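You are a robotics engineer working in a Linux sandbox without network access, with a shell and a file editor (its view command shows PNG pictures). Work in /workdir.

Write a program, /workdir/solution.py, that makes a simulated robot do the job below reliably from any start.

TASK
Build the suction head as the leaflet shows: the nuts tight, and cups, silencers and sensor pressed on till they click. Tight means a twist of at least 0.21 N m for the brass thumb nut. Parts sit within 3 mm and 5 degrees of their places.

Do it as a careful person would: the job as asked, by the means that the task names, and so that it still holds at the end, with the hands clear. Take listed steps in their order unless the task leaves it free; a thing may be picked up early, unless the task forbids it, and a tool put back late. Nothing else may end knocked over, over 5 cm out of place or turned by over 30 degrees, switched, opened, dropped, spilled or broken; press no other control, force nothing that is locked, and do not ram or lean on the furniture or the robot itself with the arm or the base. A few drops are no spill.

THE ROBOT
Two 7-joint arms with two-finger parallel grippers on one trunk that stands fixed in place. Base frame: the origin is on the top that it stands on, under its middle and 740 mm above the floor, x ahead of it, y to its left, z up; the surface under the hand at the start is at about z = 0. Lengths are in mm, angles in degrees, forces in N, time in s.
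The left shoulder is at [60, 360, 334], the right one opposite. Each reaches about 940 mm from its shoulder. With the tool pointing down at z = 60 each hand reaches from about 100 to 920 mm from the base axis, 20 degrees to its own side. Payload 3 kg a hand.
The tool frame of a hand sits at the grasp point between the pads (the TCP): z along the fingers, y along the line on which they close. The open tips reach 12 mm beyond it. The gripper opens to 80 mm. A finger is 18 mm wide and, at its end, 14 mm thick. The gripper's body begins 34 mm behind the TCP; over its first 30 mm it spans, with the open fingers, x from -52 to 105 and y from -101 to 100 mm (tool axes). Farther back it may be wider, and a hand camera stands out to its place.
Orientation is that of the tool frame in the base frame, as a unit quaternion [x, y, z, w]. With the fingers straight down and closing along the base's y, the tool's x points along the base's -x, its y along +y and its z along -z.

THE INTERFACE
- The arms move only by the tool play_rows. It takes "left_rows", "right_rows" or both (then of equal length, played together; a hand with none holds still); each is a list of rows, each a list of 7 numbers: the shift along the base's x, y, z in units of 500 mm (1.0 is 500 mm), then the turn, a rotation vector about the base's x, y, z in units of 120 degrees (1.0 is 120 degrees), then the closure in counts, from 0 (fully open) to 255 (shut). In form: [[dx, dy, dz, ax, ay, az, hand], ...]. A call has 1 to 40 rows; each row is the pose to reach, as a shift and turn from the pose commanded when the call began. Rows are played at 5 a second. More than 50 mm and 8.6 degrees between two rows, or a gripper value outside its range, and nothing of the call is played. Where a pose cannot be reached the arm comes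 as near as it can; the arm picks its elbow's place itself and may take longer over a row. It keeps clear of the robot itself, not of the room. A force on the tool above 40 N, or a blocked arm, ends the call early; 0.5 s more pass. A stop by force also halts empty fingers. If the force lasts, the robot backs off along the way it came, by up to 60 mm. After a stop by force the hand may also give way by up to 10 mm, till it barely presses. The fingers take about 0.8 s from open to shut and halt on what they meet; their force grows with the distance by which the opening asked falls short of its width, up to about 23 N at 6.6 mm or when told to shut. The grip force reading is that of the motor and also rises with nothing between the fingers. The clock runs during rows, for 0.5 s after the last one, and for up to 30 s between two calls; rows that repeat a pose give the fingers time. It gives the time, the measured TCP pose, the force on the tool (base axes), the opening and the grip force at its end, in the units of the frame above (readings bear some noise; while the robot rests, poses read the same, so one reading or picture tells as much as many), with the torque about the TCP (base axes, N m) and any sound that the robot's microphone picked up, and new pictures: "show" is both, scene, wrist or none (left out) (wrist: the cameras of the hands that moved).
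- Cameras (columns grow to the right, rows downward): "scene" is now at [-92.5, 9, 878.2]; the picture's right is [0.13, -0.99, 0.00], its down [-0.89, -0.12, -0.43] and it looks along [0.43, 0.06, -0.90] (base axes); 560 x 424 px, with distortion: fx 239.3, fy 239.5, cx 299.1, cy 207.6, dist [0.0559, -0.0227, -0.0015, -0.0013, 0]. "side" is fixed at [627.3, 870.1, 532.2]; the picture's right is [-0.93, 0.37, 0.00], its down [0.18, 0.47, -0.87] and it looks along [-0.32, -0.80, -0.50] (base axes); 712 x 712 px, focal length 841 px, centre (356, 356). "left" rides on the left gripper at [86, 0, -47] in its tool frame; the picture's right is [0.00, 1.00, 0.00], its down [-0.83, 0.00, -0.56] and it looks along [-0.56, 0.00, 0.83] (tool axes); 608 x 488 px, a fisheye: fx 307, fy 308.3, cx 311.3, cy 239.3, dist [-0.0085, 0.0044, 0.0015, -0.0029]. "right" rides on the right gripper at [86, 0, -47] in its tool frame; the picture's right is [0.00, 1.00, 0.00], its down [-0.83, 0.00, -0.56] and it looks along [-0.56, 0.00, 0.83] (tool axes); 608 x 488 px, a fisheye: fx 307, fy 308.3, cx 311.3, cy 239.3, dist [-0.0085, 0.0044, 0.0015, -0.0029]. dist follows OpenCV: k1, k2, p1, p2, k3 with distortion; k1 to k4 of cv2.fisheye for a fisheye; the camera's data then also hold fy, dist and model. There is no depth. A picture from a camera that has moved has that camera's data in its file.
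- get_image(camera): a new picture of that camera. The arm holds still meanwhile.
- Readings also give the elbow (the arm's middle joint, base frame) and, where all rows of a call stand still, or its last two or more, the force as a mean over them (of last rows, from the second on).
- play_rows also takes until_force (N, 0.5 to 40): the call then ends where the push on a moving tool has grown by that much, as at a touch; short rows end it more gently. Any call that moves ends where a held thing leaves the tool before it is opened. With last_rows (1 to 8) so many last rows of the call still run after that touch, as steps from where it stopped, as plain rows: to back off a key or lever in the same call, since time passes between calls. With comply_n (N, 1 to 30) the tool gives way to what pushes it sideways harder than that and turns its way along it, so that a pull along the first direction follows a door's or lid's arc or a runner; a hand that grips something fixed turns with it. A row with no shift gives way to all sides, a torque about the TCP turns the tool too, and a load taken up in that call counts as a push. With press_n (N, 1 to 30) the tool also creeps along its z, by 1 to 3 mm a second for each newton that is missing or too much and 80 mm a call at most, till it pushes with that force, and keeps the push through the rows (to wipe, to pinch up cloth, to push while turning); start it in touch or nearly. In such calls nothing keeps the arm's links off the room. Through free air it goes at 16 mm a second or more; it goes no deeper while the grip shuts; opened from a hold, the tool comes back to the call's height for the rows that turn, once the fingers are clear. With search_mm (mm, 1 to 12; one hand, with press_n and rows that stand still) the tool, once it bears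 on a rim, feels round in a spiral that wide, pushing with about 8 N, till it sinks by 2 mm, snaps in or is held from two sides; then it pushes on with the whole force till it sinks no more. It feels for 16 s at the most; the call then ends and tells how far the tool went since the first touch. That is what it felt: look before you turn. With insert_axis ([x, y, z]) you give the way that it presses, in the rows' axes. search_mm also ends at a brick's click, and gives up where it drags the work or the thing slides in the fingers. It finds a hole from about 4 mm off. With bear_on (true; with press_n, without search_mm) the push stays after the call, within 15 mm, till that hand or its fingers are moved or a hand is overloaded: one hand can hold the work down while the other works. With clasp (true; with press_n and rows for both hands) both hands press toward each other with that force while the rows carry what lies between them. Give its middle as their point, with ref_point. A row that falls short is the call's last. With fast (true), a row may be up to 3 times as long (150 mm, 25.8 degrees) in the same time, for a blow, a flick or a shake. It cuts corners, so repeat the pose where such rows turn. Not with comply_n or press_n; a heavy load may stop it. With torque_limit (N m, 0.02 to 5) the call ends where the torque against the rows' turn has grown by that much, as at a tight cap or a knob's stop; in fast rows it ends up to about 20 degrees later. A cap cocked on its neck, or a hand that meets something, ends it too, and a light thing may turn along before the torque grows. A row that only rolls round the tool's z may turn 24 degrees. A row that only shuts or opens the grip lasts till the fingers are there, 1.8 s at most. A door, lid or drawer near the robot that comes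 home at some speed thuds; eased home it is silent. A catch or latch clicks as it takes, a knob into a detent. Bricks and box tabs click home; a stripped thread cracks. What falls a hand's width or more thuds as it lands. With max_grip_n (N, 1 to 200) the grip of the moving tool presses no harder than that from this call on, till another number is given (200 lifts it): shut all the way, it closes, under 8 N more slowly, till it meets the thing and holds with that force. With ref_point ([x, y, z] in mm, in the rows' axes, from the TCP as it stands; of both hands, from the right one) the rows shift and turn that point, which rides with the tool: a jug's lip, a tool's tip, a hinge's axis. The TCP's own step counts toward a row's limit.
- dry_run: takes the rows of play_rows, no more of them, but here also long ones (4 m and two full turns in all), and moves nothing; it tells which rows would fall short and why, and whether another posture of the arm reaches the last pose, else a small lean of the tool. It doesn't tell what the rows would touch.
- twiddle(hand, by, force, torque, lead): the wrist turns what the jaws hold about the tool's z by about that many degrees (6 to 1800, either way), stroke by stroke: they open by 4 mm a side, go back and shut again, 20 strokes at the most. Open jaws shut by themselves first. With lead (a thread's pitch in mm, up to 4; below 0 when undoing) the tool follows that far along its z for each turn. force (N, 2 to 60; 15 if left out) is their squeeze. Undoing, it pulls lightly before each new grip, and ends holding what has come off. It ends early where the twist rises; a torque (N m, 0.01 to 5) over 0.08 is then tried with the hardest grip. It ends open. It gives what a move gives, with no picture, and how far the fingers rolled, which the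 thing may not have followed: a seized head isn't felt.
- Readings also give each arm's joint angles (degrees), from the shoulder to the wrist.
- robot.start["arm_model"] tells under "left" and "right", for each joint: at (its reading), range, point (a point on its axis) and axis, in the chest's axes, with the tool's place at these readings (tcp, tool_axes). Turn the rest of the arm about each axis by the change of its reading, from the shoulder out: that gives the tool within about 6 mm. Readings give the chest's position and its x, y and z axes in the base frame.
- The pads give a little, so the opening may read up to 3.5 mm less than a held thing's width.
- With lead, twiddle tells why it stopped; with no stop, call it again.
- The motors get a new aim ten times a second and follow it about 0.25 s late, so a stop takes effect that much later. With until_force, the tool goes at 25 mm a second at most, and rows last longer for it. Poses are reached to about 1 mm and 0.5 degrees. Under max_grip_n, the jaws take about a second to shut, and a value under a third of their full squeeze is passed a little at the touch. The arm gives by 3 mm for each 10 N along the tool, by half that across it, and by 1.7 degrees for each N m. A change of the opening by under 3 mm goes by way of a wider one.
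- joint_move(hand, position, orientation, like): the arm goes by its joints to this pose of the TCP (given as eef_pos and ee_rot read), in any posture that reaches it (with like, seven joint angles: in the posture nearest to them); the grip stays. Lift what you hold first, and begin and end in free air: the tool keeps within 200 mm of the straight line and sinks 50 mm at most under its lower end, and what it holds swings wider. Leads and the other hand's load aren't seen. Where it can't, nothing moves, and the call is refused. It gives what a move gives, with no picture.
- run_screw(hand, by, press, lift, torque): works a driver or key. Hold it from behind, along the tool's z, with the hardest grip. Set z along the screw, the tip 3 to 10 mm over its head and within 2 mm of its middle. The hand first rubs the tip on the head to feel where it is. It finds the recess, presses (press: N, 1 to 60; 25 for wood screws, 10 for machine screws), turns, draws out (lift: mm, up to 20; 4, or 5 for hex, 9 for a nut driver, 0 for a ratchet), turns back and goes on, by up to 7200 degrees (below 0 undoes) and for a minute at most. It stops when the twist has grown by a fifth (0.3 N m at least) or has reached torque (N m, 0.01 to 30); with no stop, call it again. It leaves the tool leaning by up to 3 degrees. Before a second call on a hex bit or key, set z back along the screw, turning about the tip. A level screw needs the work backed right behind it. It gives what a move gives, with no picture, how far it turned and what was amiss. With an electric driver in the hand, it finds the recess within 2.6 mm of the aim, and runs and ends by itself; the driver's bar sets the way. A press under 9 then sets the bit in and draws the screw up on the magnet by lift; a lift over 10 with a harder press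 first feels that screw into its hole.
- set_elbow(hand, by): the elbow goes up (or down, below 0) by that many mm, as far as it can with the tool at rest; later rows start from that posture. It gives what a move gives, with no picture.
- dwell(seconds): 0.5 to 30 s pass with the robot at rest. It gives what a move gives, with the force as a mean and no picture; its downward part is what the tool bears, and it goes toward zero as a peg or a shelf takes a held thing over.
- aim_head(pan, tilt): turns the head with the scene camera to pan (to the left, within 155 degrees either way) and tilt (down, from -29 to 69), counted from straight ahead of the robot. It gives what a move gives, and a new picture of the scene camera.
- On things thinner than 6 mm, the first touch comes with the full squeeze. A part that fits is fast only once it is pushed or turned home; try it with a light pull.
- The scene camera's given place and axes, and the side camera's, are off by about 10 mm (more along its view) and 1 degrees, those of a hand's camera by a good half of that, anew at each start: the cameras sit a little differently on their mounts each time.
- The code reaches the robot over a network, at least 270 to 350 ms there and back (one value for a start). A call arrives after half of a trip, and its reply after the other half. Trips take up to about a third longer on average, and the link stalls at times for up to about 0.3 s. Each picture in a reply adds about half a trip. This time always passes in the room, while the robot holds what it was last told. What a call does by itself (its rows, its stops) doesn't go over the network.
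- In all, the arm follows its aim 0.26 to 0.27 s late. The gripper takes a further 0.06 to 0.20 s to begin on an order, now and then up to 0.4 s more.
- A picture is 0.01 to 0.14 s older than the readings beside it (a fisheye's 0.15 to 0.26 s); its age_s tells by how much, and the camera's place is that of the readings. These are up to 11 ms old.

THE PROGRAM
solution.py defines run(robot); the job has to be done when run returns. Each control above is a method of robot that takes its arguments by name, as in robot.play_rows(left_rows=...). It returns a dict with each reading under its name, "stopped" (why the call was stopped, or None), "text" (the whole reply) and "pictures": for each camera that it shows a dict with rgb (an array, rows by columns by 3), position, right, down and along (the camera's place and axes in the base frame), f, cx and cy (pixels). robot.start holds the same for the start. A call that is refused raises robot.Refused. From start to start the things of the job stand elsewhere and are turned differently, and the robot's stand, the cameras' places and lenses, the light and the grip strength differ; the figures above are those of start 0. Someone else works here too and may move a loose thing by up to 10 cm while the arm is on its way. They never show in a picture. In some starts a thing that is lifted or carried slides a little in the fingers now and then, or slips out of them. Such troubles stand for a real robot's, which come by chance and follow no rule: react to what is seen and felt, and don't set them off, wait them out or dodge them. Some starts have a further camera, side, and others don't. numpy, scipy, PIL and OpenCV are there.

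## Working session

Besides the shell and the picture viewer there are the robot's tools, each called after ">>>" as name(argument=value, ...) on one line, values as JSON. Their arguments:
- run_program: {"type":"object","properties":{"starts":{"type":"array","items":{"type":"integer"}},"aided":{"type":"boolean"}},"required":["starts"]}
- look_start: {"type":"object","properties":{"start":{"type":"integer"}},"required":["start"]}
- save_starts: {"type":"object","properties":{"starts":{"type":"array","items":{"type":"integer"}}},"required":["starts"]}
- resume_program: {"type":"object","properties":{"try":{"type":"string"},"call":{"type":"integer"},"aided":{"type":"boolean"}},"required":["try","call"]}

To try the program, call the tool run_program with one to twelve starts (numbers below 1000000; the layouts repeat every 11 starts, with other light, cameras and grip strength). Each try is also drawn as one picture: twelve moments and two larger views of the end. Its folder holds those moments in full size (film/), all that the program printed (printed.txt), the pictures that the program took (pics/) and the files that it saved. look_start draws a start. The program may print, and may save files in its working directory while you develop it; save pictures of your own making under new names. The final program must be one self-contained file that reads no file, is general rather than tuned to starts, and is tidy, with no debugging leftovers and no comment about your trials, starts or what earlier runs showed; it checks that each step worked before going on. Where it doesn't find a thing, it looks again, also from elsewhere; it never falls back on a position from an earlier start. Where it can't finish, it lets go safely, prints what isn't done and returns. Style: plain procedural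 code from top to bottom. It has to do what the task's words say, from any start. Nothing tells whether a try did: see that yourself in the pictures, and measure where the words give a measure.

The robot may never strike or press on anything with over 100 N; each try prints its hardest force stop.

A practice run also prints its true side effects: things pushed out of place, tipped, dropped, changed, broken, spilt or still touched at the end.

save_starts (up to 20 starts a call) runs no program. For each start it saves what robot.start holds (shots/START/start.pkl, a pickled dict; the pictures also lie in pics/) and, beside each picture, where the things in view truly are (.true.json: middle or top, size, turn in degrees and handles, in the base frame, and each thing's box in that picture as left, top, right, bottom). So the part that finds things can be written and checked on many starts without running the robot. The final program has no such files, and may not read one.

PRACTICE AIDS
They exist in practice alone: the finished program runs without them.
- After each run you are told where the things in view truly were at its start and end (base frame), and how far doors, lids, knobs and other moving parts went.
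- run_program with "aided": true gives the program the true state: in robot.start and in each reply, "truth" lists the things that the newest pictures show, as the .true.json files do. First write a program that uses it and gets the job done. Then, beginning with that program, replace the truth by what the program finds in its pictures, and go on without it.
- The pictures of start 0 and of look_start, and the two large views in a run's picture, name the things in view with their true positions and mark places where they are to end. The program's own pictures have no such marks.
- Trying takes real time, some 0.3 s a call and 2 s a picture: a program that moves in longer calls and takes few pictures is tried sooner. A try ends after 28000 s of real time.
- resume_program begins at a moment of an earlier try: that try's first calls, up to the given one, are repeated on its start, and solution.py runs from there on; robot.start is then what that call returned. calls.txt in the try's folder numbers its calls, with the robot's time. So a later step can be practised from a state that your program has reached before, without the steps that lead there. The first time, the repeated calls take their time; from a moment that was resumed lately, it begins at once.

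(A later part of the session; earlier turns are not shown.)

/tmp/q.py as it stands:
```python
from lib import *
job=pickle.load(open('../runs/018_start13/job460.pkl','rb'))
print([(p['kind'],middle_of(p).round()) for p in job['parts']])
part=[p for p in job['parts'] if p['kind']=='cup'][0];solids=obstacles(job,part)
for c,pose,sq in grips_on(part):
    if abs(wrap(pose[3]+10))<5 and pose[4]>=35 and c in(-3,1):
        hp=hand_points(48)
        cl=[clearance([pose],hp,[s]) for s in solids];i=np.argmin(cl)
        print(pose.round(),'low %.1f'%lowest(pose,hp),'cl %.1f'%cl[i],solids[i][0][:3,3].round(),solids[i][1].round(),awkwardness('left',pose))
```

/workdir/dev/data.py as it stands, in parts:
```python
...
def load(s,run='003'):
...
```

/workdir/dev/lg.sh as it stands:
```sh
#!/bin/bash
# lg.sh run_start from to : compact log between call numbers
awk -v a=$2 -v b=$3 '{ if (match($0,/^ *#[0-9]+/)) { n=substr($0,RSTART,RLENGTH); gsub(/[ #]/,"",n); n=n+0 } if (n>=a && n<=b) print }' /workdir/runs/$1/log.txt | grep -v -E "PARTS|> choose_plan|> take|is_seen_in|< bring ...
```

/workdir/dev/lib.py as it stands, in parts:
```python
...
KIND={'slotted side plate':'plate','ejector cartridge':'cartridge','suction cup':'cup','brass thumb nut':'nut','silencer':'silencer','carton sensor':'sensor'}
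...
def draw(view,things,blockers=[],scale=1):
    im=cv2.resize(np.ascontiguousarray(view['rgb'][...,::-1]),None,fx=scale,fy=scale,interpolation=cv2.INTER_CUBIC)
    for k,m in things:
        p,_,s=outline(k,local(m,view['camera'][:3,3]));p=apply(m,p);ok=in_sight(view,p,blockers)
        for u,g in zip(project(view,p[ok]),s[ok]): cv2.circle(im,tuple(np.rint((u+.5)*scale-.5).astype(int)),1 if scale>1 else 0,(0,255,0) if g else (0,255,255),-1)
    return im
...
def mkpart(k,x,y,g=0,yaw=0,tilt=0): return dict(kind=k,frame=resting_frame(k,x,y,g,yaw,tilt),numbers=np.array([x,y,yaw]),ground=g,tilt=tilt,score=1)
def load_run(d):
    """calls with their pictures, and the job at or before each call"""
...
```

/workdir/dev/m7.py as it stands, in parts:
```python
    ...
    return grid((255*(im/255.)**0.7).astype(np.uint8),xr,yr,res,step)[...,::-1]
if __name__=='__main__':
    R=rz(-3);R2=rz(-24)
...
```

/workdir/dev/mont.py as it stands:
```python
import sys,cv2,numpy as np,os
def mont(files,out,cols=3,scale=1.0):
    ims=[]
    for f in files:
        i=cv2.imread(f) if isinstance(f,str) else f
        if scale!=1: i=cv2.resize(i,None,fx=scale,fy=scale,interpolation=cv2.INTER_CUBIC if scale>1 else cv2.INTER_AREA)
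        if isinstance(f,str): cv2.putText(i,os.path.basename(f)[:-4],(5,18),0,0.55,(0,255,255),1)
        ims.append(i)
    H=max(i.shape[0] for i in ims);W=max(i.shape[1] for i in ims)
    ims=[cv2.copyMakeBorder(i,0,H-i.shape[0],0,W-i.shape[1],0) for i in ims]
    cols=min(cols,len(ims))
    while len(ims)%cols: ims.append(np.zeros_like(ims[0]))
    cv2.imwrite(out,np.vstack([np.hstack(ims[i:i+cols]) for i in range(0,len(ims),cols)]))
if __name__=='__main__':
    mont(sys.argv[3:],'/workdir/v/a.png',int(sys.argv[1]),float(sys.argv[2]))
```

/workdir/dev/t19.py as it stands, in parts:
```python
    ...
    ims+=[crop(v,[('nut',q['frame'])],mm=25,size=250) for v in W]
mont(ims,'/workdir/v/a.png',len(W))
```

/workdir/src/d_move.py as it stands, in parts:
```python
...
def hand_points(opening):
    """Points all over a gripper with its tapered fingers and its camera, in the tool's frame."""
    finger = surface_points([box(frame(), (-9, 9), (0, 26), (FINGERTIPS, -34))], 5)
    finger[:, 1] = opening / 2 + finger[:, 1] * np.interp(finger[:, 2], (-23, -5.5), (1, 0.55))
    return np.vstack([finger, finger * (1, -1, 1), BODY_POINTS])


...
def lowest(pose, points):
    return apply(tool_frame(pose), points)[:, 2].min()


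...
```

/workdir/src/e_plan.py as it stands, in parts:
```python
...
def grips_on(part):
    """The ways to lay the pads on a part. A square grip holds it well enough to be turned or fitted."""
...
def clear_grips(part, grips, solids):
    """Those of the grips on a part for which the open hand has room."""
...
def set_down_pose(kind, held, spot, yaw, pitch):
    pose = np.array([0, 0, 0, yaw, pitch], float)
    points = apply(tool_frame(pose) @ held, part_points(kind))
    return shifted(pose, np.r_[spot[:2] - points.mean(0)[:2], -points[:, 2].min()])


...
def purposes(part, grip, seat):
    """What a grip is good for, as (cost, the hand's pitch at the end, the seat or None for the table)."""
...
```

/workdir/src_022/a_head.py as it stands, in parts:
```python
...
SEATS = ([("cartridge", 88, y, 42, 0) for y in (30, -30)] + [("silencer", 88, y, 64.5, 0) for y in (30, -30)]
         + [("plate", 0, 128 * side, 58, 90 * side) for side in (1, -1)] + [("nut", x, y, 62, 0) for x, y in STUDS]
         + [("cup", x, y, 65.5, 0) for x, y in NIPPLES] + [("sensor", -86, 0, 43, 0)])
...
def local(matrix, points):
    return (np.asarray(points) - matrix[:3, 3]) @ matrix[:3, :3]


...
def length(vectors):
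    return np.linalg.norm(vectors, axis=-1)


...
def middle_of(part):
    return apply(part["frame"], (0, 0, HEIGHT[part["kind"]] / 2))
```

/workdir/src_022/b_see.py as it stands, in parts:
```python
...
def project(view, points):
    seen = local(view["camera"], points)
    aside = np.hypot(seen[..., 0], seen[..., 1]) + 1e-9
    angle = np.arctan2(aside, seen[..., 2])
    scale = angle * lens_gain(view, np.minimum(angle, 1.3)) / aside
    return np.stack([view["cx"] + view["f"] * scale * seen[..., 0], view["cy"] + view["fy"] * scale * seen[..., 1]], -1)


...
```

```bash
cd /workdir/dev; ./lg.sh 025_start202 640 715 150
```

```text
#641 t1914 r 10 [195.3 41.5 71.0] 165.1 34.8 op 51.9 F [-0.5 0.2 0.3] PIC
#642 t1917 r 7 {uf: 4} [210.2 38.4 52.0] 165.1 34.8 op 51.9 F [0.3 0.2 0.9] 
#643 t1919 r 7 {uf: 4} [223.1 36.2 30.7] 164.8 35.1 op 51.9 F [-0.1 0.8 0.2] 
#644 t1920 r 1 {uf: 4} [223.4 34.6 30.8] 164.8 35.1 op 51.9 F [-0.1 0.2 -0.5] 
#645 t1922 r 2 [223.6 35.7 34.8] 164.9 35.1 op 18.7 F [0.8 -0.7 14.9] 
#646 t1924 r 2 [223.4 35.6 34.9] 164.9 35.1 op 51.9 F [0.4 -0.4 0.5] 
#647 t1926 r 4 [195.2 39.6 68.3] 164.9 35.1 op 51.9 F [0.1 -0.1 0.4] 
> look_again cup@[224.5 34.4 15.9] t180 s0.68
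#648 t1929 r 9 [246.2 23.6 177.2] 150.1 9.3 op 80.1 F [0.5 -0.4 0.4] PIC
#649 t1933 r 15 [235.6 55.3 175.2] -120.1 9.3 op 80.1 F [0.3 0.2 0.8] PIC
#650 t1939 r 24 [214.1 14.1 177.7] 67.1 9.4 op 80.1 F [0.6 -0.6 -0.6] 
#651 t1940 r 3 [212.4 13.6 176.7] 60.1 9.2 op 80.1 F [-0.2 -0.6 -0.4] PIC
< look_again None 
< take None cup@[224.5 34.4 15.9] t180 s0.68
> bring cup@[224.2 35.8 15.9] t180 s0.69 cup@[396.8 41.8 82.0]
#652 t1947 r 18 [398.6 -589.8 308.8] -20.1 25.0 op 80.1 F [0.7 -0.1 0.0] 
#653 joint_move right [400.0 -590.0 310.0] [-17.0 -7.2 -14.3 127.4 -6.2 84.5 -8.6] None
#654 right hand would fall short: row 26 27 28 29 30 31 (row 26: the arm would meet the other arm; short by 7.0 mm and 10.0 degrees; no clear posture 
< choose_plan plan(right table grip [221.8 36.4 33.7 345.0 -30.0] end [528.7 -255.4 27.7 300.0 50.0]) cpu 2.3 
#656 t1961 r 25 [197.2 41.2 75.6] -15.1 -30.1 op 36.8 F [1.1 -0.4 0.1] PIC
#657 t1963 r 7 {uf: 4} [211.6 40.3 55.3] -15.0 -30.1 op 36.8 F [-0.4 0.4 0.2] 
#658 t1965 r 7 {uf: 4} [222.3 36.5 34.4] -15.0 -30.1 op 36.8 F [0.7 0.7 0.1] 
#659 t1967 r 2 [222.1 36.5 34.6] -15.0 -30.4 op 18.8 F [0.8 -0.2 1.6] 
< take grip(held [-1.3 0.0 3.3]) cup@[224.7 35.6 15.9] t180 s0.66
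#660 t1974 r 28 [528.8 -255.1 57.3] -60.0 50.3 op 18.8 F [-0.5 -0.2 -0.1] 
> set_down right cup grip(held [-1.3 0.0 3.3]) [528.7 -255.4 27.7 300.0 50.0]
#661 t1977 r 12 {uf: 2.5} [528.5 -254.8 29.0] -60.0 50.3 op 18.8 F [0.4 -0.3 1.7] row 12: FORCE 
#662 t1978 r 2 [528.4 -254.8 29.0] -60.0 50.3 op 29.7 F [-0.3 0.2 0.3] 
#663 t1981 r 11 {uf: 10} [545.7 -285.6 58.1] -60.0 50.0 op 29.7 F [0.1 -1.0 -0.2] PIC
> look_again cup@[525.1 -248.2 16.5] s0.17
#664 t1985 r 11 [513.3 -226.7 176.3] -59.8 9.4 op 79.8 F [0.7 0.7 0.4] PIC
#665 t1989 r 15 [503.6 -259.8 177.3] 30.1 9.1 op 79.8 F [0.5 -0.5 0.1] PIC
#666 t1993 r 15 [536.7 -269.8 176.2] 119.8 9.3 op 79.8 F [0.3 0.2 -0.3] PIC
< look_again None 
< set_down None 
> bring cup@[518.6 -246.9 16.4] t70 s0.50 cup@[396.8 41.8 82.0]
#667 t1998 r 20 [402.2 -588.3 310.6] -20.2 24.9 op 79.8 F [-0.3 0.6 -0.9] 
#668 joint_move right [400.3 -589.9 310.0] [-17.3 -7.3 -13.9 127.5 -6.3 84.2 -8.6] None
< choose_plan plan(left table grip [513.2 -236.6 18.2 297.7 -20.0] end [522.0 -301.4 28.1 150.0 50.0]) 
#670 t2010 l 27 [505.8 -221.8 64.9] -62.2 -20.0 op 55.3 F [0.1 -0.1 -0.4] PIC
> look_again cup@[518.6 -246.9 16.4] t70 s0.50
#671 t2017 l 25 [401.2 591.4 310.6] 19.9 24.9 op 55.3 F [-1.0 -0.6 0.7] 
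#672 t2020 r 12 [495.9 -259.5 176.2] 30.1 9.3 op 79.8 F [0.3 -0.2 -0.4] PIC
#673 t2024 r 15 [532.3 -266.9 177.6] 120.0 9.4 op 79.8 F [-0.4 -0.2 -0.6] PIC
#674 t2028 r 15 [539.5 -234.3 176.4] -150.1 9.3 op 79.8 F [-0.8 -0.6 0.7] PIC
< look_again None 
< take None cup@[518.6 -246.9 16.4] t70 s0.50
> bring cup@[518.8 -247.6 16.4] t70 s0.44 cup@[396.8 41.8 82.0]
< choose_plan plan(right table grip [519.5 -249.2 18.9 114.8 35.0] end [540.0 -303.3 17.3 90.0 -28.0]) 
#676 t2034 r 19 [506.6 -225.1 59.3] 114.8 34.9 op 55.7 F [-0.6 0.3 0.4] PIC
#677 t2037 r 7 {uf: 4} [513.8 -234.9 39.6] 114.8 34.9 op 55.7 F [0.3 -0.2 0.9] 
#678 t2039 r 7 {uf: 4} [519.1 -249.1 19.1] 114.7 34.8 op 55.7 F [-0.4 -0.2 -0.1] 
#679 t2041 r 2 [519.0 -248.8 19.1] 114.8 34.8 op 32.7 F [-1.0 0.6 -0.6] 
#680 t2042 r 2 [519.0 -248.9 19.1] 114.8 34.8 op 55.9 F [0.4 0.1 -1.0] 
#681 t2044 r 4 [508.5 -223.1 59.8] 114.8 35.5 op 55.9 F [0.3 0.2 -0.3] 
> look_again cup@[518.4 -246.9 16.4] t70 s0.48
#682 t2047 r 9 [528.4 -268.0 176.4] 119.9 9.4 op 80.1 F [0.4 -0.2 0.7] PIC
#683 t2051 r 15 [540.7 -234.2 176.4] -150.0 9.0 op 80.1 F [0.3 0.5 -0.6] PIC
#684 t2057 r 24 [499.5 -258.0 177.4] 37.1 9.4 op 80.1 F [0.9 -0.7 0.7] 
#685 t2058 r 3 [497.5 -258.6 177.0] 30.1 9.5 op 80.1 F [-0.1 -0.1 0.1] PIC
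< look_again None 
< take None cup@[518.4 -246.9 16.4] t70 s0.48
> bring cup@[519.0 -247.6 16.4] t70 s0.44 cup@[396.8 41.8 82.0]
#686 t2063 r 10 [398.9 -590.0 308.9] -19.9 24.7 op 80.1 F [0.8 -0.4 0.4] 
< choose_plan plan(left table grip [514.2 -237.0 18.2 294.8 -20.0] end [522.0 -301.4 28.1 150.0 50.0]) 
#688 t2070 l 27 [505.2 -224.3 65.0] -65.4 -19.8 op 55.3 F [0.6 -0.1 -0.8] PIC
> look_again cup@[519.0 -247.6 16.4] t70 s0.44
#689 t2076 l 25 [400.1 591.4 311.6] 20.0 24.9 op 55.3 F [0.3 0.1 -0.5] 
#690 t2080 r 12 [496.7 -258.7 179.6] 30.0 9.5 op 80.1 F [1.0 0.7 -0.4] PIC
#691 t2084 r 15 [532.5 -269.7 174.7] 119.9 9.0 op 80.1 F [-0.4 -0.1 0.0] PIC
#692 t2088 r 15 [540.6 -235.5 176.5] -149.7 9.4 op 80.1 F [0.5 -0.9 0.1] PIC
< look_again None 
< take None cup@[519.0 -247.6 16.4] t70 s0.44
> bring cup@[518.3 -247.4 16.4] t70 s0.43 cup@[396.8 41.8 82.0]
< choose_plan plan(right table grip [519.0 -249.0 18.9 113.6 35.0] end [540.0 -303.3 17.3 90.0 -28.0]) 
#694 t2094 r 19 [508.6 -222.4 60.3] 113.4 35.3 op 56.2 F [0.0 0.4 0.9] PIC
#695 t2097 r 7 {uf: 4} [512.2 -236.3 38.3] 114.3 34.7 op 56.2 F [0.2 1.4 -0.2] 
#696 t2099 r 6 {uf: 4} [518.8 -248.2 19.1] 114.3 34.7 op 56.2 F [-1.0 -0.3 0.3] 
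#697 t2100 r 2 [518.8 -248.1 19.2] 114.3 34.7 op 32.9 F [-0.6 -0.1 -0.4] 
#698 t2102 r 2 [518.8 -248.1 19.1] 114.3 34.7 op 55.9 F [-0.2 0.9 0.1] 
#699 t2104 r 4 [507.9 -221.9 60.6] 113.4 35.1 op 55.9 F [-0.5 0.3 0.2] 
> look_again cup@[518.3 -246.7 16.4] t70 s0.51
#700 t2106 r 9 [531.3 -268.5 175.6] 119.9 9.6 op 79.9 F [0.3 0.0 -0.2] PIC
#701 t2110 r 15 [537.7 -234.6 177.4] -150.0 9.2 op 79.9 F [0.7 0.1 0.1] PIC
#702 t2116 r 24 [499.4 -256.8 176.6] 37.1 9.6 op 79.9 F [-0.3 0.3 0.9] 
#703 t2118 r 3 [497.6 -258.5 176.8] 30.4 9.3 op 79.9 F [0.3 0.6 0.7] PIC
< look_again None 
< take None cup@[518.3 -246.7 16.4] t70 s0.51
> bring cup@[518.4 -247.2 16.4] t70 s0.45 cup@[396.8 41.8 82.0]
#704 t2122 r 10 [400.9 -589.7 308.6] -20.0 24.7 op 79.9 F [-0.5 -0.4 -0.1] 
< choose_plan plan(left table grip [513.5 -236.6 18.2 294.8 -20.0] end [522.0 -301.4 28.1 150.0 50.0]) 
#706 t2129 l 27 [505.5 -218.5 64.0] -65.1 -19.9 op 55.3 F [0.0 0.0 -0.2] PIC
> look_again cup@[518.4 -247.2 16.4] t70 s0.45
#707 t2135 l 25 [399.6 589.6 309.8] 20.1 24.8 op 55.3 F [0.8 0.3 0.7] 
#708 t2139 r 12 [496.4 -261.5 179.3] 29.9 9.3 op 79.9 F [-0.1 -0.5 -0.4] PIC
#709 t2143 r 15 [530.9 -267.5 175.6] 120.1 9.3 op 79.9 F [-0.3 0.0 -0.1] PIC
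#710 t2148 r 15 [538.0 -234.8 177.5] -150.1 9.5 op 79.9 F [-0.3 0.3 0.0] PIC
< look_again None 
< take None cup@[518.4 -247.2 16.4] t70 s0.45
> bring cup@[518.5 -247.4 16.4] t70 s0.44 cup@[396.8 41.8 82.0]
< choose_plan plan(right table grip [519.2 -248.9 18.9 114.8 35.0] end [540.0 -303.3 17.3 90.0 -28.0]) 
#712 t2154 r 19 [507.8 -221.9 59.2] 114.8 34.7 op 55.7 F [1.1 -0.5 -0.2] PIC
#713 t2156 r 7 {uf: 4} [513.2 -236.8 38.2] 114.8 34.7 op 55.7 F [-1.1 0.8 0.9] 
#714 t2158 r 6 {uf: 4} [519.4 -248.3 19.5] 114.9 35.3 op 55.7 F [-0.2 -0.7 -1.0] 
#715 t2160 r 2 [518.7 -248.7 19.5] 114.9 35.4 op 32.9 F [0.6 0.0 -0.2] 
```

```bash
cd /workdir/dev; cat > cr.py <<'E'
"""cr.py run from to x y z [mm] : crops around a place, with the job's parts drawn in the second row"""
from lib import *
def crop_at(view,c,things=[],size=300,mm=45):
    c=np.array(c,float);u=project(view,c);r=mm*view['f']/length(c-view['camera'][:3,3]);sc=size/2/r
    im=cv2.getRectSubPix(draw(view,things,[],sc),(size,size),tuple(float(a) for a in u*sc))
    cv2.putText(im,'#%d'%view['n'],(4,14),0,0.5,(0,255,255),1);return im
if __name__=='__main__':
    d,a,b=sys.argv[1],int(sys.argv[2]),int(sys.argv[3]);c=[float(x) for x in sys.argv[4:7]];mm=float(sys.argv[7]) if len(sys.argv)>7 else 45
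    C,J,V=load_run(d);V=[v for v in V if a<=v['n']<=b][:6]
    j=J[min([n for n in J if n>=b] or [max(J)])]
    th=[(p['kind'],p['frame']) for p in j['parts'] if length(middle_of(p)-c)<mm]
    mont([crop_at(v,c,[],mm=mm) for v in V]+([crop_at(v,c,th,mm=mm) for v in V] if th else []),'/workdir/v/a.png',len(V))
    for t in (V[-1]['truth'] or []):
        if length(np.array(t['centre'])-c)<mm: print({k:v for k,v in t.items() if k!='box'})
E
python cr.py 025_start202 664 676 518 -247 16
```

```text
{'name': 'suction cup', 'centre': [519.0, -248.0, 17.0], 'size': [38.0, 38.0, 33.0], 'yaw': -177.0, 'tilt': 84, 'foot_top_z': [-8.0, 42.0]}
```

View /workdir/v/a.png

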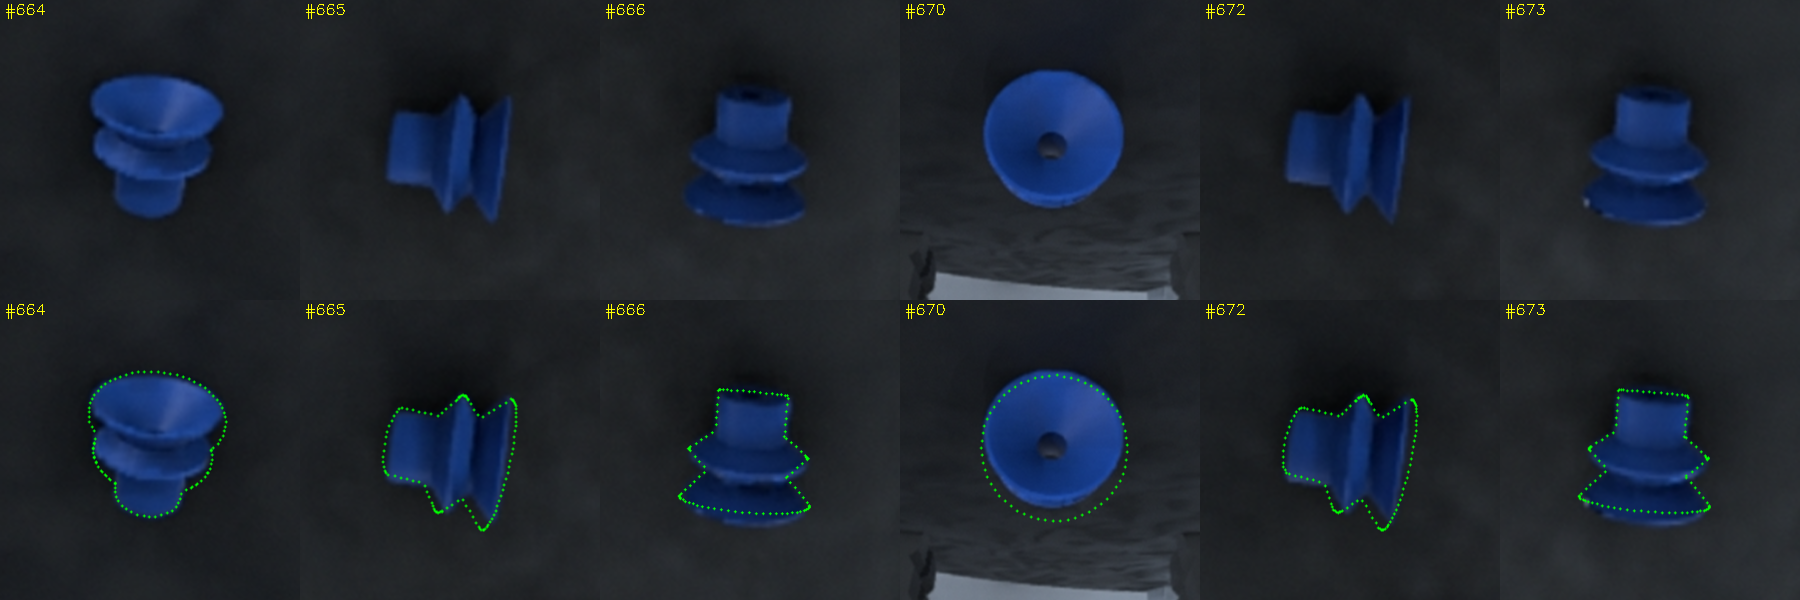

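```bash
cd /workdir/dev; cat > t22.py <<'E'
from lib import *
import collections
R=collections.defaultdict(list)
for d in sorted(glob.glob('/workdir/runs/025*')):
    C=pickle.load(open(d+'/calls.pkl','rb'));job=pickle.load(open(sorted(glob.glob(d+'/job*.pkl'))[0],'rb'));seen={}
    for n,name,kw,r in C:
        for t in r.get('truth') or []:
            if t['name'] in KIND:
                k=KIND[t['name']];p=local(job['base'],t['centre'])
                key=(k,tuple(np.round(np.array(t['centre'])/1)),t.get('tilt',0))
                seen.setdefault(key,[]).append(n)
    for (k,c,tilt),ns in seen.items():
        p=local(job['base'],c)
        seated=any(s[0]==k and np.hypot(p[0]-s[1],p[1]-s[2])<4 for s in SEATS) and not tilt and c[2]>55
        if len(ns)>=2 and (tilt or c[2]>45) and not seated: R[k].append((tilt,int(c[2]),'%s#%d(%d,%d)'%(d[-3:],ns[0],p[0],p[1])))
for k,v in R.items():
    print(k); G=collections.defaultdict(list)
    for t,z,s in v: G[(t,z)].append(s)
    for key in sorted(G): print('  ',key,len(G[key]),' '.join(G[key][:4]))
E
python t22.py
```

```text
cartridge
   (88, 72) 1 202#91(79,10)
   (89, 72) 6 202#83(87,16) 202#93(79,10) 202#107(77,15) 202#169(74,18)
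   (90, 8) 4 199#22(-71,-191) 199#33(-70,-191) 202#31(141,40) 202#61(175,380)
   (90, 72) 6 199#33(105,38) 201#19(97,-38) 201#25(96,-37) 201#26(97,-37)
   (180, 21) 1 199#51(133,-241)
   (180, 63) 1 199#68(88,-29)
silencer
   (0, 75) 15 201#122(-44,-28) 201#651(-39,-33) 201#656(-41,-29) 206#63(-12,29)
   (1, 104) 1 206#81(87,-29)
   (90, 12) 3 199#145(134,-240) 199#160(128,-251) 199#161(129,-251)
   (90, 13) 7 199#186(-10,215) 202#121(191,48) 202#141(178,378) 202#193(155,7)
   (90, 71) 1 199#124(41,-24)
plate
   (0, 89) 1 212#107(8,-154)
   (0, 102) 1 203#178(-10,129)
   (4, 102) 1 203#171(-18,129)
   (15, 38) 1 202#606(44,285)
   (15, 107) 1 199#233(5,124)
   (19, 40) 1 202#432(42,285)
   (19, 93) 1 199#233(37,151)
   (19, 98) 1 212#85(9,-136)
   (20, 98) 1 203#137(-13,137)
   (22, 99) 2 199#207(30,134) 203#102(2,-133)
   (22, 103) 1 203#156(-22,124)
   (90, 32) 8 202#325(-29,242) 202#390(144,468) 202#398(31,211) 202#422(143,467)
   (136, 3) 1 206#151(-11,-255)
cup
   (0, 75) 1 207#487(-3,-57)
   (1, 98) 1 212#494(-32,0)
   (12, 88) 1 213#281(32,55)
   (13, 18) 1 202#325(-69,272)
   (14, 88) 1 213#279(31,54)
   (43, 19) 1 213#93(-70,289)
   (66, 16) 11 202#780(168,-427) 202#817(166,-427) 203#182(-156,311) 203#1788(-111,110)
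   (66, 74) 2 212#380(-11,-13) 212#404(-11,-18)
   (68, 16) 9 201#668(59,-106) 203#1527(-113,108) 203#1617(-154,311) 203#1731(-207,198)
   (69, 15) 4 203#1710(-155,310) 212#561(-185,-104) 212#601(-185,-103) 212#760(-207,-160)
   (69, 16) 2 207#354(146,265) 212#361(-142,56)
   (70, 15) 2 206#345(-82,-58) 212#600(-185,-103)
   (71, 15) 1 206#0(-99,433)
   (82, 17) 1 203#1883(-186,-43)
   (83, 17) 1 202#753(155,-346)
   (83, 75) 1 207#569(6,-41)
   (84, 17) 3 202#663(154,-347) 202#715(153,-347) 202#735(154,-346)
   (86, 76) 1 203#1597(-16,44)
   (161, 22) 1 207#538(180,198)
   (180, 17) 2 202#633(-140,-65) 203#1940(-150,-124)
   (180, 75) 2 203#1626(-56,121) 203#1646(-56,122)
nut
   (0, 74) 1 212#195(-53,-117)
   (1, 84) 1 203#171(31,116)
   (90, 13) 11 202#518(83,50) 207#253(52,226) 207#266(136,180) 207#319(156,361)
   (90, 43) 1 207#377(136,180)
   (180, 8) 1 202#565(-55,-99)
   (180, 70) 1 207#233(6,106)
```

```bash
cd /workdir/dev; ./lg.sh 025_start213 417 490 130 | grep -v -E "op (79|80)\.[0-9] F .*PIC|< look_again|joint_move" | head -75
```

```text
< put_aside None 
> bring sensor@[209.9 43.7 10.1] t90 s0.61 sensor@[278.7 99.9 65.5]
#419 t1092 l 24 [399.8 329.0 252.3] -98.0 17.8 op 79.8 F [-0.1 -0.1 0.4] 
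#420 t1096 l 16 [400.1 590.2 311.0] 20.0 25.4 op 79.8 F [0.7 -0.2 -0.2] 
< choose_plan plan(right table grip [209.9 43.7 18.1 405.7 0.0] end [159.7 99.8 18.1 0.0 0.0]) 
#422 t1102 r 24 [209.5 45.2 67.4] 45.6 0.0 op 49.0 F [-0.8 0.6 0.3] PIC
#423 t1104 r 7 {uf: 4} [209.4 41.1 41.8] 48.5 0.2 op 49.0 F [-0.4 0.2 0.0] 
#424 t1107 r 6 {uf: 4} [209.2 41.5 18.6] 48.5 -0.3 op 49.0 F [-1.0 0.2 0.8] 
#425 t1108 r 2 [209.2 41.5 18.7] 48.5 -0.4 op 19.5 F [0.3 0.5 -0.7] 
#426 t1110 r 2 [209.2 41.5 18.7] 48.5 -0.3 op 49.3 F [1.2 0.4 -0.9] 
#427 t1112 r 4 [210.3 44.2 68.9] 45.6 -0.1 op 49.3 F [-0.1 -0.1 -0.7] 
> look_again sensor@[209.1 42.2 10.1] t90 s0.51
#430 t1124 r 24 [229.0 30.5 177.1] 143.2 9.4 op 79.9 F [-0.3 0.7 -0.3] 
< take None sensor@[209.1 42.2 10.1] t90 s0.51
> bring sensor@[212.2 46.7 10.1] t90 s0.58 sensor@[278.7 99.9 65.5]
< choose_plan plan(right table grip [209.4 46.8 17.6 177.8 20.0] end [158.3 102.3 17.6 120.0 20.0]) 
#433 t1131 r 10 [192.8 48.1 65.0] 177.9 19.7 op 62.0 F [-0.3 0.8 0.7] PIC
#434 t1134 r 7 {uf: 4} [200.2 47.0 39.6] 175.7 20.2 op 62.0 F [0.6 0.3 0.3] 
#435 t1135 r 1 {uf: 4} [202.6 48.8 40.0] 175.7 20.2 op 62.0 F [-0.3 -0.2 -0.7] 
#436 t1137 r 6 {uf: 4} [212.0 47.1 18.6] 175.1 19.9 op 62.0 F [-0.3 0.8 0.5] 
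#437 t1138 r 1 {uf: 4} [210.5 47.1 16.8] 175.6 19.9 op 62.0 F [-0.1 -0.5 0.0] 
#438 t1140 r 2 [210.6 47.2 16.8] 175.6 19.9 op 43.1 F [0.0 -0.5 -0.4] 
< take grip(held [-10.3 19.5 3.4]) sensor@[213.3 46.7 10.1] t90 s0.61
#439 t1144 r 16 [156.2 101.2 47.2] 120.3 20.1 op 43.1 F [0.8 -0.1 -0.7] 
> set_down right sensor grip(held [-10.3 19.5 3.4]) [158.3 102.3 17.6 120.0 20.0]
#440 t1148 r 12 {uf: 2.5} [160.3 101.6 16.7] 119.9 20.0 op 42.8 F [0.5 -0.4 1.1] row 12: FORCE 
#441 t1149 r 2 [159.6 100.7 16.8] 119.9 20.0 op 55.2 F [-1.2 0.3 0.0] 
#442 t1152 r 11 {uf: 10} [152.1 115.5 58.1] 119.9 20.0 op 55.2 F [0.4 -0.4 -0.7] PIC
> look_again sensor@[158.4 97.5 22.5] s0.09
#445 t1165 r 24 [137.8 87.2 177.4] 36.6 9.3 op 79.7 F [-0.7 -0.3 -0.7] 
< set_down None 
> bring sensor@[161.5 99.1 10.1] t90 s0.62 sensor@[278.7 99.9 65.5]
< choose_plan plan(right table grip [171.0 99.1 15.1 0.0 0.0] end [167.9 164.5 15.1 30.0 0.0]) 
#448 t1172 r 10 [168.9 97.9 64.8] 0.3 0.1 op 33.7 F [0.0 0.1 -0.8] PIC
#449 t1174 r 7 {uf: 4} [170.4 100.2 38.6] -1.3 0.2 op 33.7 F [1.2 0.1 0.1] 
#450 t1176 r 6 {uf: 4} [168.9 100.9 15.1] -0.9 -0.2 op 33.7 F [0.2 1.0 -0.6] 
#451 t1177 r 1 {uf: 4} [169.0 100.0 15.2] -0.9 0.2 op 33.7 F [-0.1 -0.1 -0.2] 
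#452 t1179 r 2 [168.9 100.0 15.1] -0.9 0.2 op 16.5 F [0.6 -0.2 0.5] 
< take grip(held [32.0 0.0 5.0]) sensor@[159.4 99.7 10.1] t90 s0.54
#453 t1182 r 11 [166.8 163.4 46.3] 30.1 -0.3 op 16.5 F [0.3 0.0 -0.8] 
> set_down right sensor grip(held [32.0 0.0 5.0]) [167.9 164.5 15.1 30.0 0.0]
#454 t1186 r 13 {uf: 2.5} [169.6 163.6 15.4] 30.1 -0.2 op 16.5 F [-1.0 0.3 0.4] row 13: FORCE 
#455 t1187 r 2 [169.7 163.7 15.4] 30.1 0.3 op 26.6 F [0.8 -0.4 0.0] 
#456 t1191 r 12 {uf: 10} [168.6 164.2 60.0] 30.1 0.2 op 26.6 F [-0.3 -0.7 -0.3] PIC
> look_again sensor@[163.3 161.9 22.5] s0.13
< set_down None 
> bring sensor@[162.5 159.4 10.1] t90 s0.61 sensor@[278.7 99.9 65.5]
< choose_plan plan(right table grip [170.7 164.1 15.1 210.0 0.0] end [167.9 104.5 15.1 210.0 0.0]) cpu 3.2 
#461 t1211 r 8 [171.9 162.5 65.4] -150.0 -0.1 op 36.3 F [-0.1 0.3 0.1] PIC
#462 t1214 r 7 {uf: 4} [171.0 166.9 38.4] -149.5 -0.1 op 36.3 F [0.7 -0.1 -0.5] 
#463 t1215 r 1 {uf: 4} [172.9 164.4 39.0] -149.5 -0.1 op 36.3 F [-0.4 0.0 -0.5] 
#464 t1217 r 6 {uf: 4} [173.5 166.5 15.0] -149.5 -0.1 op 36.3 F [0.2 -0.9 0.3] 
#465 t1218 r 1 {uf: 4} [172.3 165.6 14.9] -149.5 0.4 op 36.3 F [-0.3 0.4 -0.4] 
#466 t1220 r 2 [172.3 165.1 14.9] -149.5 0.4 op 16.8 F [0.7 -0.4 0.2] 
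< take grip(held [-31.9 -0.0 4.8]) sensor@[164.2 160.4 10.1] t90 s0.57
#467 t1222 r 9 [167.6 105.8 42.6] -150.0 -0.1 op 16.8 F [-0.6 0.6 -0.4] 
> set_down right sensor grip(held [-31.9 -0.0 4.8]) [167.9 104.5 15.1 210.0 0.0]
#468 t1226 r 11 {uf: 2.5} [167.2 102.8 14.7] -150.0 -0.1 op 16.8 F [0.3 1.1 1.3] row 11: FORCE 
#469 t1227 r 2 [167.2 102.8 14.7] -150.0 -0.1 op 29.7 F [1.1 0.0 0.3] 
#470 t1230 r 12 {uf: 10} [166.7 101.9 59.4] -150.0 -0.1 op 29.7 F [-1.2 0.3 -0.1] PIC
> look_again sensor@[161.3 100.9 22.5] s0.11
< set_down None 
> bring sensor@[157.5 97.1 10.1] t90 s0.61 sensor@[278.7 99.9 65.5]
#474 right hand would fall short: row 23 24 25 26 (row 23: the arm would meet the robot's body; short by 4.0 mm and 7.0 degrees; n
#475 right hand would fall short: row 24 25 26 (row 24: the arm would meet the robot's body; short by 10.0 mm and 19.0 degrees; no
#476 t1250 r 20 [399.6 -592.0 310.4] -20.2 24.9 op 79.4 F [0.4 0.1 0.0] 
#477 left hand would fall short: row 24 25 26 27 (row 24: the arm would meet the robot's body; short by 12.0 mm and 4.0 degrees; n
#478 left hand would fall short: row 25 26 27 (row 25: the arm would meet the other arm; short by 56.0 mm and 1.0 degrees; no clea
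#479 right hand would fall short: row 27 28 29 30 (row 27: the arm would meet the robot's body; short by 3.0 mm and 4.0 degrees; n
#480 left hand would fall short: row 25 26 27 (row 25: the arm would meet the other arm; short by 47.0 mm and 0.0 degrees; no clea
#481 right hand would fall short: row 28 29 30 (row 28: the arm would meet the robot's body; short by 11.0 mm and 22.0 degrees; no
#482 left hand would fall short: row 25 26 27 (row 25: the arm would meet the other arm; short by 41.0 mm and 0.0 degrees; no clea
#483 right hand would fall short: row 25 26 27 28 29 30 (row 25: the arm would meet the other arm; short by 3.0 mm and 3.0 degrees
#484 right hand would fall short: row 27 28 29 (row 27: the arm would meet the other arm; short by 11.0 mm and 9.0 degrees; anothe
< choose_plan plan(right table grip [157.5 97.1 18.1 359.8 0.0] end [159.8 159.6 18.1 30.0 0.0]) cpu 4.0 
```

```bash
cd /workdir/dev; ./lg.sh 025_start207 356 425 130 | grep -v -E "op (79|80)\.[0-9] F|< look_again|joint_move|uf: 4\} .*\] $|< set_down|uf: 10" | head -60; python cr.py 025_start207 356 372 435 277 13 40
```

```text
< put_aside None 
> bring nut@[433.9 177.2 13.3] t90 s0.58 nut@[397.2 15.9 70.0]
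< choose_plan plan(left table grip [433.9 177.2 27.3 -149.0 0.0] end [439.2 119.5 27.3 210.0 0.0]) 
#360 t994 l 9 [433.6 177.2 77.6] -149.0 -0.0 op 32.8 F [0.0 0.3 -0.2] PIC
#363 t1000 l 2 [434.2 177.3 27.8] -149.5 -0.1 op 24.8 F [-0.4 0.2 0.1] 
< take grip(held [8.1 0.0 14.5]) nut@[434.4 177.0 13.3] t90 s0.60
#364 t1003 l 9 [440.0 118.8 56.9] -150.3 0.2 op 24.8 F [-0.5 0.2 -0.7] 
> set_down left nut grip(held [8.1 0.0 14.5]) [439.2 119.5 27.3 210.0 0.0]
#365 t1006 l 12 {uf: 2.5} [438.9 119.6 27.6] -149.7 0.1 op 24.8 F [0.7 0.3 0.4] row 12: FORCE 
#366 t1008 l 2 [438.9 119.6 27.6] -149.7 0.1 op 33.8 F [-0.6 -0.8 -0.5] 
> look_again nut@[434.6 116.6 8.0] s0.48
> bring nut@[438.6 119.2 13.3] t90 s0.60 nut@[397.2 15.9 70.0]
< choose_plan plan(left table grip [436.0 117.7 18.3 -148.8 0.0] end [503.4 78.0 18.3 330.0 0.0]) 
#372 t1030 l 24 [434.9 117.6 100.0] -141.6 0.5 op 42.5 F [-0.2 -1.0 0.9] 
#373 t1032 l 6 [436.0 117.5 68.6] -148.7 0.1 op 42.5 F [0.2 1.1 -0.2] PIC
#376 t1039 l 2 [436.7 116.9 18.0] -149.7 0.1 op 25.5 F [0.7 0.0 0.4] 
< take grip(held [11.3 0.0 4.7]) nut@[439.3 118.9 13.3] t90 s0.56
#377 t1046 l 28 [504.0 79.1 47.6] -30.1 0.1 op 25.5 F [-0.4 0.0 -0.8] 
> set_down left nut grip(held [11.3 0.0 4.7]) [503.4 78.0 18.3 330.0 0.0]
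#378 t1049 l 12 {uf: 2.5} [503.1 77.8 18.3] -30.1 0.1 op 25.5 F [0.0 0.3 0.1] row 12: FORCE 
#379 t1051 l 2 [503.1 77.7 18.3] -29.5 0.1 op 35.5 F [-0.3 -0.1 -0.1] 
> look_again nut@[504.9 76.9 8.0] s0.43
> bring nut@[501.0 78.6 13.3] t90 s0.58 nut@[397.2 15.9 70.0]
< choose_plan plan(left table grip [503.7 77.2 14.3 -27.6 0.0] end [436.6 118.0 14.3 210.0 0.0]) cpu 1.0 
#385 t1073 l 23 [505.6 76.4 103.5] -41.3 0.7 op 43.2 F [0.1 0.4 -0.2] 
#386 t1076 l 7 [503.1 77.6 64.7] -28.1 0.4 op 43.2 F [0.5 0.3 -1.0] PIC
#389 t1082 l 2 [502.7 78.3 14.2] -30.1 -0.1 op 25.3 F [-0.3 0.6 0.6] 
< take grip(held [10.6 0.0 0.9]) nut@[500.5 79.7 13.3] t90 s0.57
#390 t1088 l 29 [436.8 118.4 44.6] -149.7 0.1 op 25.3 F [-0.2 -1.6 -0.3] 
> set_down left nut grip(held [10.6 0.0 0.9]) [436.6 118.0 14.3 210.0 0.0]
#391 t1092 l 12 {uf: 2.5} [436.4 117.9 13.8] -150.0 0.0 op 25.3 F [-0.7 -0.2 0.8] row 12: FORCE 
#392 t1094 l 2 [436.3 117.9 13.8] -150.3 0.0 op 35.0 F [-0.8 1.2 0.0] 
> look_again nut@[431.8 119.3 8.0] s0.41
> bring nut@[435.9 122.3 13.3] t90 s0.60 nut@[397.2 15.9 70.0]
< choose_plan plan(left table grip [435.9 122.3 15.3 -91.9 0.0] end [500.0 79.0 15.3 330.0 0.0]) cpu 1.0 
#398 t1116 l 22 [436.1 122.6 65.1] -91.9 0.2 op 41.7 F [1.1 -0.4 -0.5] PIC
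#401 t1123 l 2 [436.7 122.5 15.7] -92.3 -0.2 op 15.9 F [-0.3 0.4 0.7] 
#402 t1125 l 2 [436.7 122.5 15.6] -92.3 -0.2 op 41.8 F [0.1 0.1 -0.7] 
#403 t1126 l 4 [435.8 122.2 65.2] -91.8 -0.3 op 41.8 F [0.4 0.4 0.6] 
> look_again nut@[436.5 122.5 13.3] t90 s0.53
< take None nut@[436.5 122.5 13.3] t90 s0.53
> bring nut@[436.5 121.8 13.3] t90 s0.58 nut@[397.2 15.9 70.0]
< choose_plan plan(left table grip [436.5 121.8 15.3 209.4 0.0] end [500.5 79.1 15.3 330.0 0.0]) cpu 1.0 
#409 t1150 l 27 [436.4 122.3 65.4] -150.5 0.1 op 45.7 F [0.2 0.1 0.1] PIC
#412 t1156 l 2 [437.2 122.3 15.1] -153.6 0.3 op 26.4 F [-0.8 -0.6 0.7] 
< take grip(held [6.8 4.0 1.8]) nut@[437.3 121.8 13.3] t90 s0.57
#413 t1163 l 29 [501.2 78.7 45.1] -30.7 0.1 op 26.4 F [-1.0 0.1 -1.0] 
> set_down left nut grip(held [6.8 4.0 1.8]) [500.5 79.1 15.3 330.0 0.0]
#414 t1166 l 12 {uf: 2.5} [499.9 78.0 15.1] -29.7 0.1 op 26.4 F [-0.6 0.4 0.5] row 12: FORCE 
#415 t1168 l 2 [499.1 78.5 15.0] -29.7 0.1 op 39.4 F [0.5 0.6 0.7] 
> look_again nut@[504.2 76.6 8.0] s0.45
> bring nut@[500.9 79.4 13.3] t90 s0.54 nut@[397.2 15.9 70.0]
< choose_plan plan(left table grip [500.9 79.4 15.3 -27.7 0.0] end [439.2 119.5 15.3 240.0 0.0]) 
#422 t1193 l 18 [500.4 79.4 64.2] -27.4 -0.2 op 46.2 F [-1.0 0.4 0.3] PIC
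#425 t1199 l 2 [500.6 80.4 15.6] -30.6 0.1 op 26.7 F [1.0 0.5 0.8] 
< take grip(held [6.6 4.0 2.3]) nut@[500.8 80.2 13.3] t90 s0.56
```

```bash
cd /workdir/dev; cat q.py t20.py; cat > t23.py <<'E'
"""which (pick pitch -> end pitch) re-erections exist in the open, by geometry alone"""
from lib import *
import collections
for k,t in (('cartridge',90),('silencer',90),('nut',90),('cup',67),('cup',84),('sensor',90),('nut',180),('cup',180),('silencer',180),('cartridge',180),('sensor',180)):
    p=mkpart(k,400,0,0,0,t);G=clear_grips(p,grips_on(p),[]);R=collections.Counter()
    for g in G:
        for c,pitch,_ in purposes(p,g,None)[1:]:
            e=set_down_pose(k,g['held'],np.array([400,0,0]),0,pitch)
            if lowest(e,hand_points(g['width']+9))>2: R[(round(g['pose'][4]),round(pitch))]+=1
    print(k,t,dict(R))
E
python t23.py
```

```text
from lib import *
d,n,kind=sys.argv[1:4]
job=pickle.load(open(f'../runs/{d}/job{n}.pkl','rb'));job['fixed']=stand_boxes()+manifold_boxes(job['base'])+job['fixed'][-2:]
part=[p for p in job['parts'] if p['kind']==kind][0];solids=obstacles(job,part)
print(middle_of(part),part['tilt'],[ (p['kind'],middle_of(p).round().tolist()) for p in job['parts'] if length(middle_of(p)-middle_of(part))<200])
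G=clear_grips(part,grips_on(part),solids)
for p in sorted({g['pose'][4] for g in G}): print(p,sorted({int(g['pose'][3]) for g in G if g['pose'][4]==p}),'L',sorted({int(g['pose'][3]) for g in G if g['pose'][4]==p and awkwardness('left',g['pose'])<999}))
t=time.time()
for plan in itertools.islice(plans(job,part,job['seats'][0],grips_on(part)),40):
    print(plan['hand'][0],round(plan['cost']),plan['grip']['pose'][3:].round(),end='; ')
"""map of where a dropped part can be taken"""
from lib import *
d,n,kind,tilt=sys.argv[1:5];tilt=int(tilt)
job=pickle.load(open(f'../runs/{d}/job{n}.pkl','rb'));job['parts']=[];job['boards']=[];b=job['base']
seat=[s for s in job['seats'] if s['kind']==kind][0]
for x in range(200,-281,-24):
    row=''
    for y in range(int(sys.argv[5]),int(sys.argv[6]),-24):
        p=apply(b,(x,y,0));part=mkpart(kind,p[0],p[1],0,40,tilt);solids=obstacles(job)
        if min(distance_to(s,middle_of(part)) for s in solids)<12: row+='#';continue
        if min(distance_to(s,middle_of(part)+(0,0,50)) for s in solids)>125: row+=' ';continue
        G=[g for g in clear_grips(part,grips_on(part),solids) if min(awkwardness(h,g['pose']) for h in HANDS)<99]
        row+='X' if not G else '1' if len(G)<3 else '.'
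    print('%4d'%x,row,flush=True)
cartridge 90 {(-20, 70): 1, (-20, 63): 1, (-15, 68): 1, (50, -33): 1, (-30, 60): 1, (-30, 53): 1, (-25, 58): 2}
silencer 90 {(50, -33): 2, (-30, 60): 1, (-30, 53): 3, (-25, 58): 3, (-20, 63): 1, (55, -28): 2}
nut 90 {(-30, 53): 1, (55, -28): 1}
cup 67 {(25, -35): 2, (30, -30): 5, (30, -37): 1, (35, -32): 3, (35, -25): 6, (40, -27): 5, (40, -20): 6, (40, -34): 3, (45, -22): 5, (45, -15): 6, (45, -29): 5, (50, -17): 6, (50, -10): 7, (50, -24): 6, (55, -12): 5, (55, -5): 6, (55, -19): 5, (-30, 37): 4, (-30, 44): 4, (-30, 30): 4, (-25, 42): 5, (-25, 49): 6, (-25, 35): 6, (-20, 47): 5, (-20, 54): 5, (-20, 40): 6, (-15, 52): 6, (-15, 59): 3, (-15, 45): 6, (-10, 57): 3, (-10, 50): 6, (-10, 64): 2, (-5, 55): 6, (-5, 62): 3, (0, 60): 4, (5, 65): 2}
cup 84 {(40, -37): 1, (45, -32): 3, (50, -27): 5, (50, -34): 2, (55, -29): 4, (55, -22): 4, (55, -36): 2, (-30, 54): 3, (-30, 61): 2, (-30, 47): 4, (-25, 59): 3, (-25, 52): 6, (-25, 66): 1, (-20, 57): 3, (-20, 64): 2, (-15, 62): 3}
sensor 90 {(45, -38): 1, (-25, 65): 1, (-25, 58): 3, (-20, 63): 1, (-15, 68): 1, (50, -33): 2, (55, -35): 1, (55, -28): 1, (-30, 53): 2, (-30, 60): 1}
nut 180 {(-25, 45): 24}
cup 180 {(-15, 55): 48, (-25, 55): 48, (-25, 45): 48, (-30, 50): 48, (-30, 40): 48, (35, -35): 48, (50, -30): 48, (50, -20): 48, (55, -25): 48, (55, -15): 48}
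silencer 180 {(-15, 55): 48, (-25, 45): 48, (-25, 55): 24, (-30, 50): 48, (-30, 40): 48, (50, -20): 48, (50, -30): 24, (55, -25): 48, (55, -15): 48}
cartridge 180 {(-15, 55): 48, (-25, 45): 48, (-30, 40): 48, (-30, 50): 24, (50, -20): 48, (55, -15): 48, (55, -25): 24}
sensor 180 {(-15, 55): 48, (-25, 45): 48, (-30, 50): 48, (-30, 40): 48, (50, -20): 48, (50, -30): 24, (55, -25): 48, (55, -15): 48}
```

```bash
cd /workdir/dev; cat > lb.sh <<'E'
#!/bin/bash
# brief log: decisions and abnormal calls only
./lg.sh $1 $2 $3 140 | grep -E "> bring|< choose|< take|> look_again|DROP|< put_in|> put_aside|FORCE|limit|snap|pop|thud|seen_in_seat \(|< is_up.*True| [lr] 2 \[" | sed -E 's/ (cartridge|silencer|plate|nut|cup|sensor)@\[[^]]*\]$//; s/ F \[[^]]*\] $//; s/choose_plan plan//' | head -${4:-45}
E
chmod +x lb.sh; ./lb.sh 025_start202 150 190 22; echo; ./lb.sh 025_start212 380 440 36
```

```text
#152 t476 l 2 [530.7 478.1 21.0] -0.6 -20.0 op 23.9
< take grip(held [-23.2 0.0 17.4]) silencer@[541.9 478.4 12.6] t90 s0.75
#154 t485 l 12 {uf: 2.5} [560.1 531.7 30.7] -90.2 63.1 op 23.9 F [-0.2 -0.5 1.0] row 12: FORCE 
#155 t486 l 2 [559.2 532.8 30.8] -90.2 63.1 op 33.8
> bring silencer@[559.8 537.3 16.5] s0.76
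< (left seat grip [559.8 537.3 24.0 285.0 0.0] end [452.9 129.7 88.5 240.0 0.0]) 
#163 t503 l 2 [560.1 536.1 23.7] -75.5 -0.1 op 24.3
< take grip(held [0.9 -0.0 23.7]) silencer@[560.0 537.0 16.5] s0.77
#167 t511 l 11 {uf: 5} [452.0 128.3 102.7] -119.9 0.1 op 24.2 F [-0.9 0.1 2.6] row 6: FORCE 
> put_aside left silencer grip(held [0.9 -0.0 23.7])
#172 t555 l 13 {uf: 2.5} [541.5 478.3 23.6] -60.3 -0.3 op 24.2 F [-0.3 0.6 0.0] row 13: FORCE 
#173 t556 l 2 [541.6 478.3 23.6] -60.1 0.2 op 34.0
< put_in None 
> bring silencer@[540.7 478.8 16.5] s0.78
< (left seat grip [540.7 478.8 24.0 300.0 0.0] end [452.9 129.7 88.5 255.0 0.0]) 
#180 t571 l 2 [541.3 478.3 24.7] -59.6 -0.2 op 23.8
< take grip(held [0.2 0.0 24.7]) silencer@[541.4 478.6 16.5] s0.75
> put_aside left silencer grip(held [0.2 0.0 24.7])
> look_again
> bring silencer@[540.5 478.7 16.5] s0.75
< (left seat grip [540.5 478.7 24.0 30.0 0.0] end [452.9 129.7 88.5 345.0 0.0]) 
#190 t597 l 2 [541.1 478.9 24.2] 29.5 0.2 op 23.9

#380 t1004 r 2 [396.6 0.2 123.2] 74.9 -19.9 op 0.0
#381 t1005 r 2 [396.5 0.7 121.9] 74.9 -19.9 op 48.5
> seen_in_seat () cup@[396.9 -0.1 82.0] 12
< seen_in_seat (0.08 7.75) 
> seen_in_seat ( ) cup@[396.9 -0.1 82.0] 12
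< seen_in_seat (0.05 10.20) 
> look_again
< put_in None cpu 1.4 
> bring cup@[353.7 -14.6 74.4] t70 s0.60 None
< (right table grip [354.9 -15.8 84.1 134.6 -20.0] end [548.5 -320.1 21.4 0.0 50.0]) cpu 2.2 
< take None cup@[354.3 -12.5 74.4] t70 s0.51
> bring cup@[354.3 -12.5 74.4] t70 s0.51
< (right table grip [355.0 -13.6 84.2 123.6 -15.0] end [548.8 -320.1 21.1 0.0 55.0]) cpu 2.0 
> look_again cup@[354.3 -12.5 74.4] t70 s0.51
< take None cpu 1.0 cup@[354.3 -12.5 74.4] t70 s0.51
> bring cup@[353.2 -14.4 74.4] t70 s0.61 None
< (right table grip [354.8 -15.9 83.9 135.8 -25.0] end [155.9 172.8 21.7 240.0 45.0]) cpu 2.3 
< take None cup@[353.8 -12.0 74.4] t70 s0.54
> bring cup@[353.8 -12.0 74.4] t70 s0.54
< (left table grip [355.5 -14.4 83.5 -55.5 35.0] end [180.0 -193.3 24.3 270.0 -28.0]) cpu 2.1 
> look_again cup@[353.8 -12.0 74.4] t70 s0.54
< take None cpu 1.0 cup@[353.8 -12.0 74.4] t70 s0.54
> bring cup@[353.3 -18.9 74.4] t70 s0.58 None
< (right table grip [362.8 -10.6 80.0 221.2 0.0] end [539.4 -319.7 31.5 330.0 63.0]) cpu 3.8 
#418 t1135 r 6 {uf: 4} [364.4 -11.3 83.1] -138.1 0.3 op 47.5 F [-0.1 -0.2 2.3] row 6: FORCE 
> look_again cup@[354.8 -19.3 74.4] t70 s0.49
< take None cpu 1.0 cup@[354.8 -19.3 74.4] t70 s0.49
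> bring cup@[353.2 -18.9 74.4] t70 s0.60
< (right table grip [362.6 -10.3 80.0 222.4 0.0] end [539.4 -319.7 31.5 330.0 63.0]) cpu 3.5 
#430 t1170 r 6 {uf: 4} [364.4 -10.0 82.5] -137.4 0.3 op 47.6 F [-0.4 -0.1 -0.1] row 6: FORCE 
> look_again cup@[354.7 -19.3 74.4] t70 s0.49
< take None cpu 1.0 cup@[354.7 -19.3 74.4] t70 s0.49
> bring cup@[353.5 -19.0 74.4] t70 s0.58 None
< (right table grip [362.9 -10.4 80.0 222.4 0.0] end [539.4 -319.7 31.5 330.0 63.0]) cpu 3.5 
```

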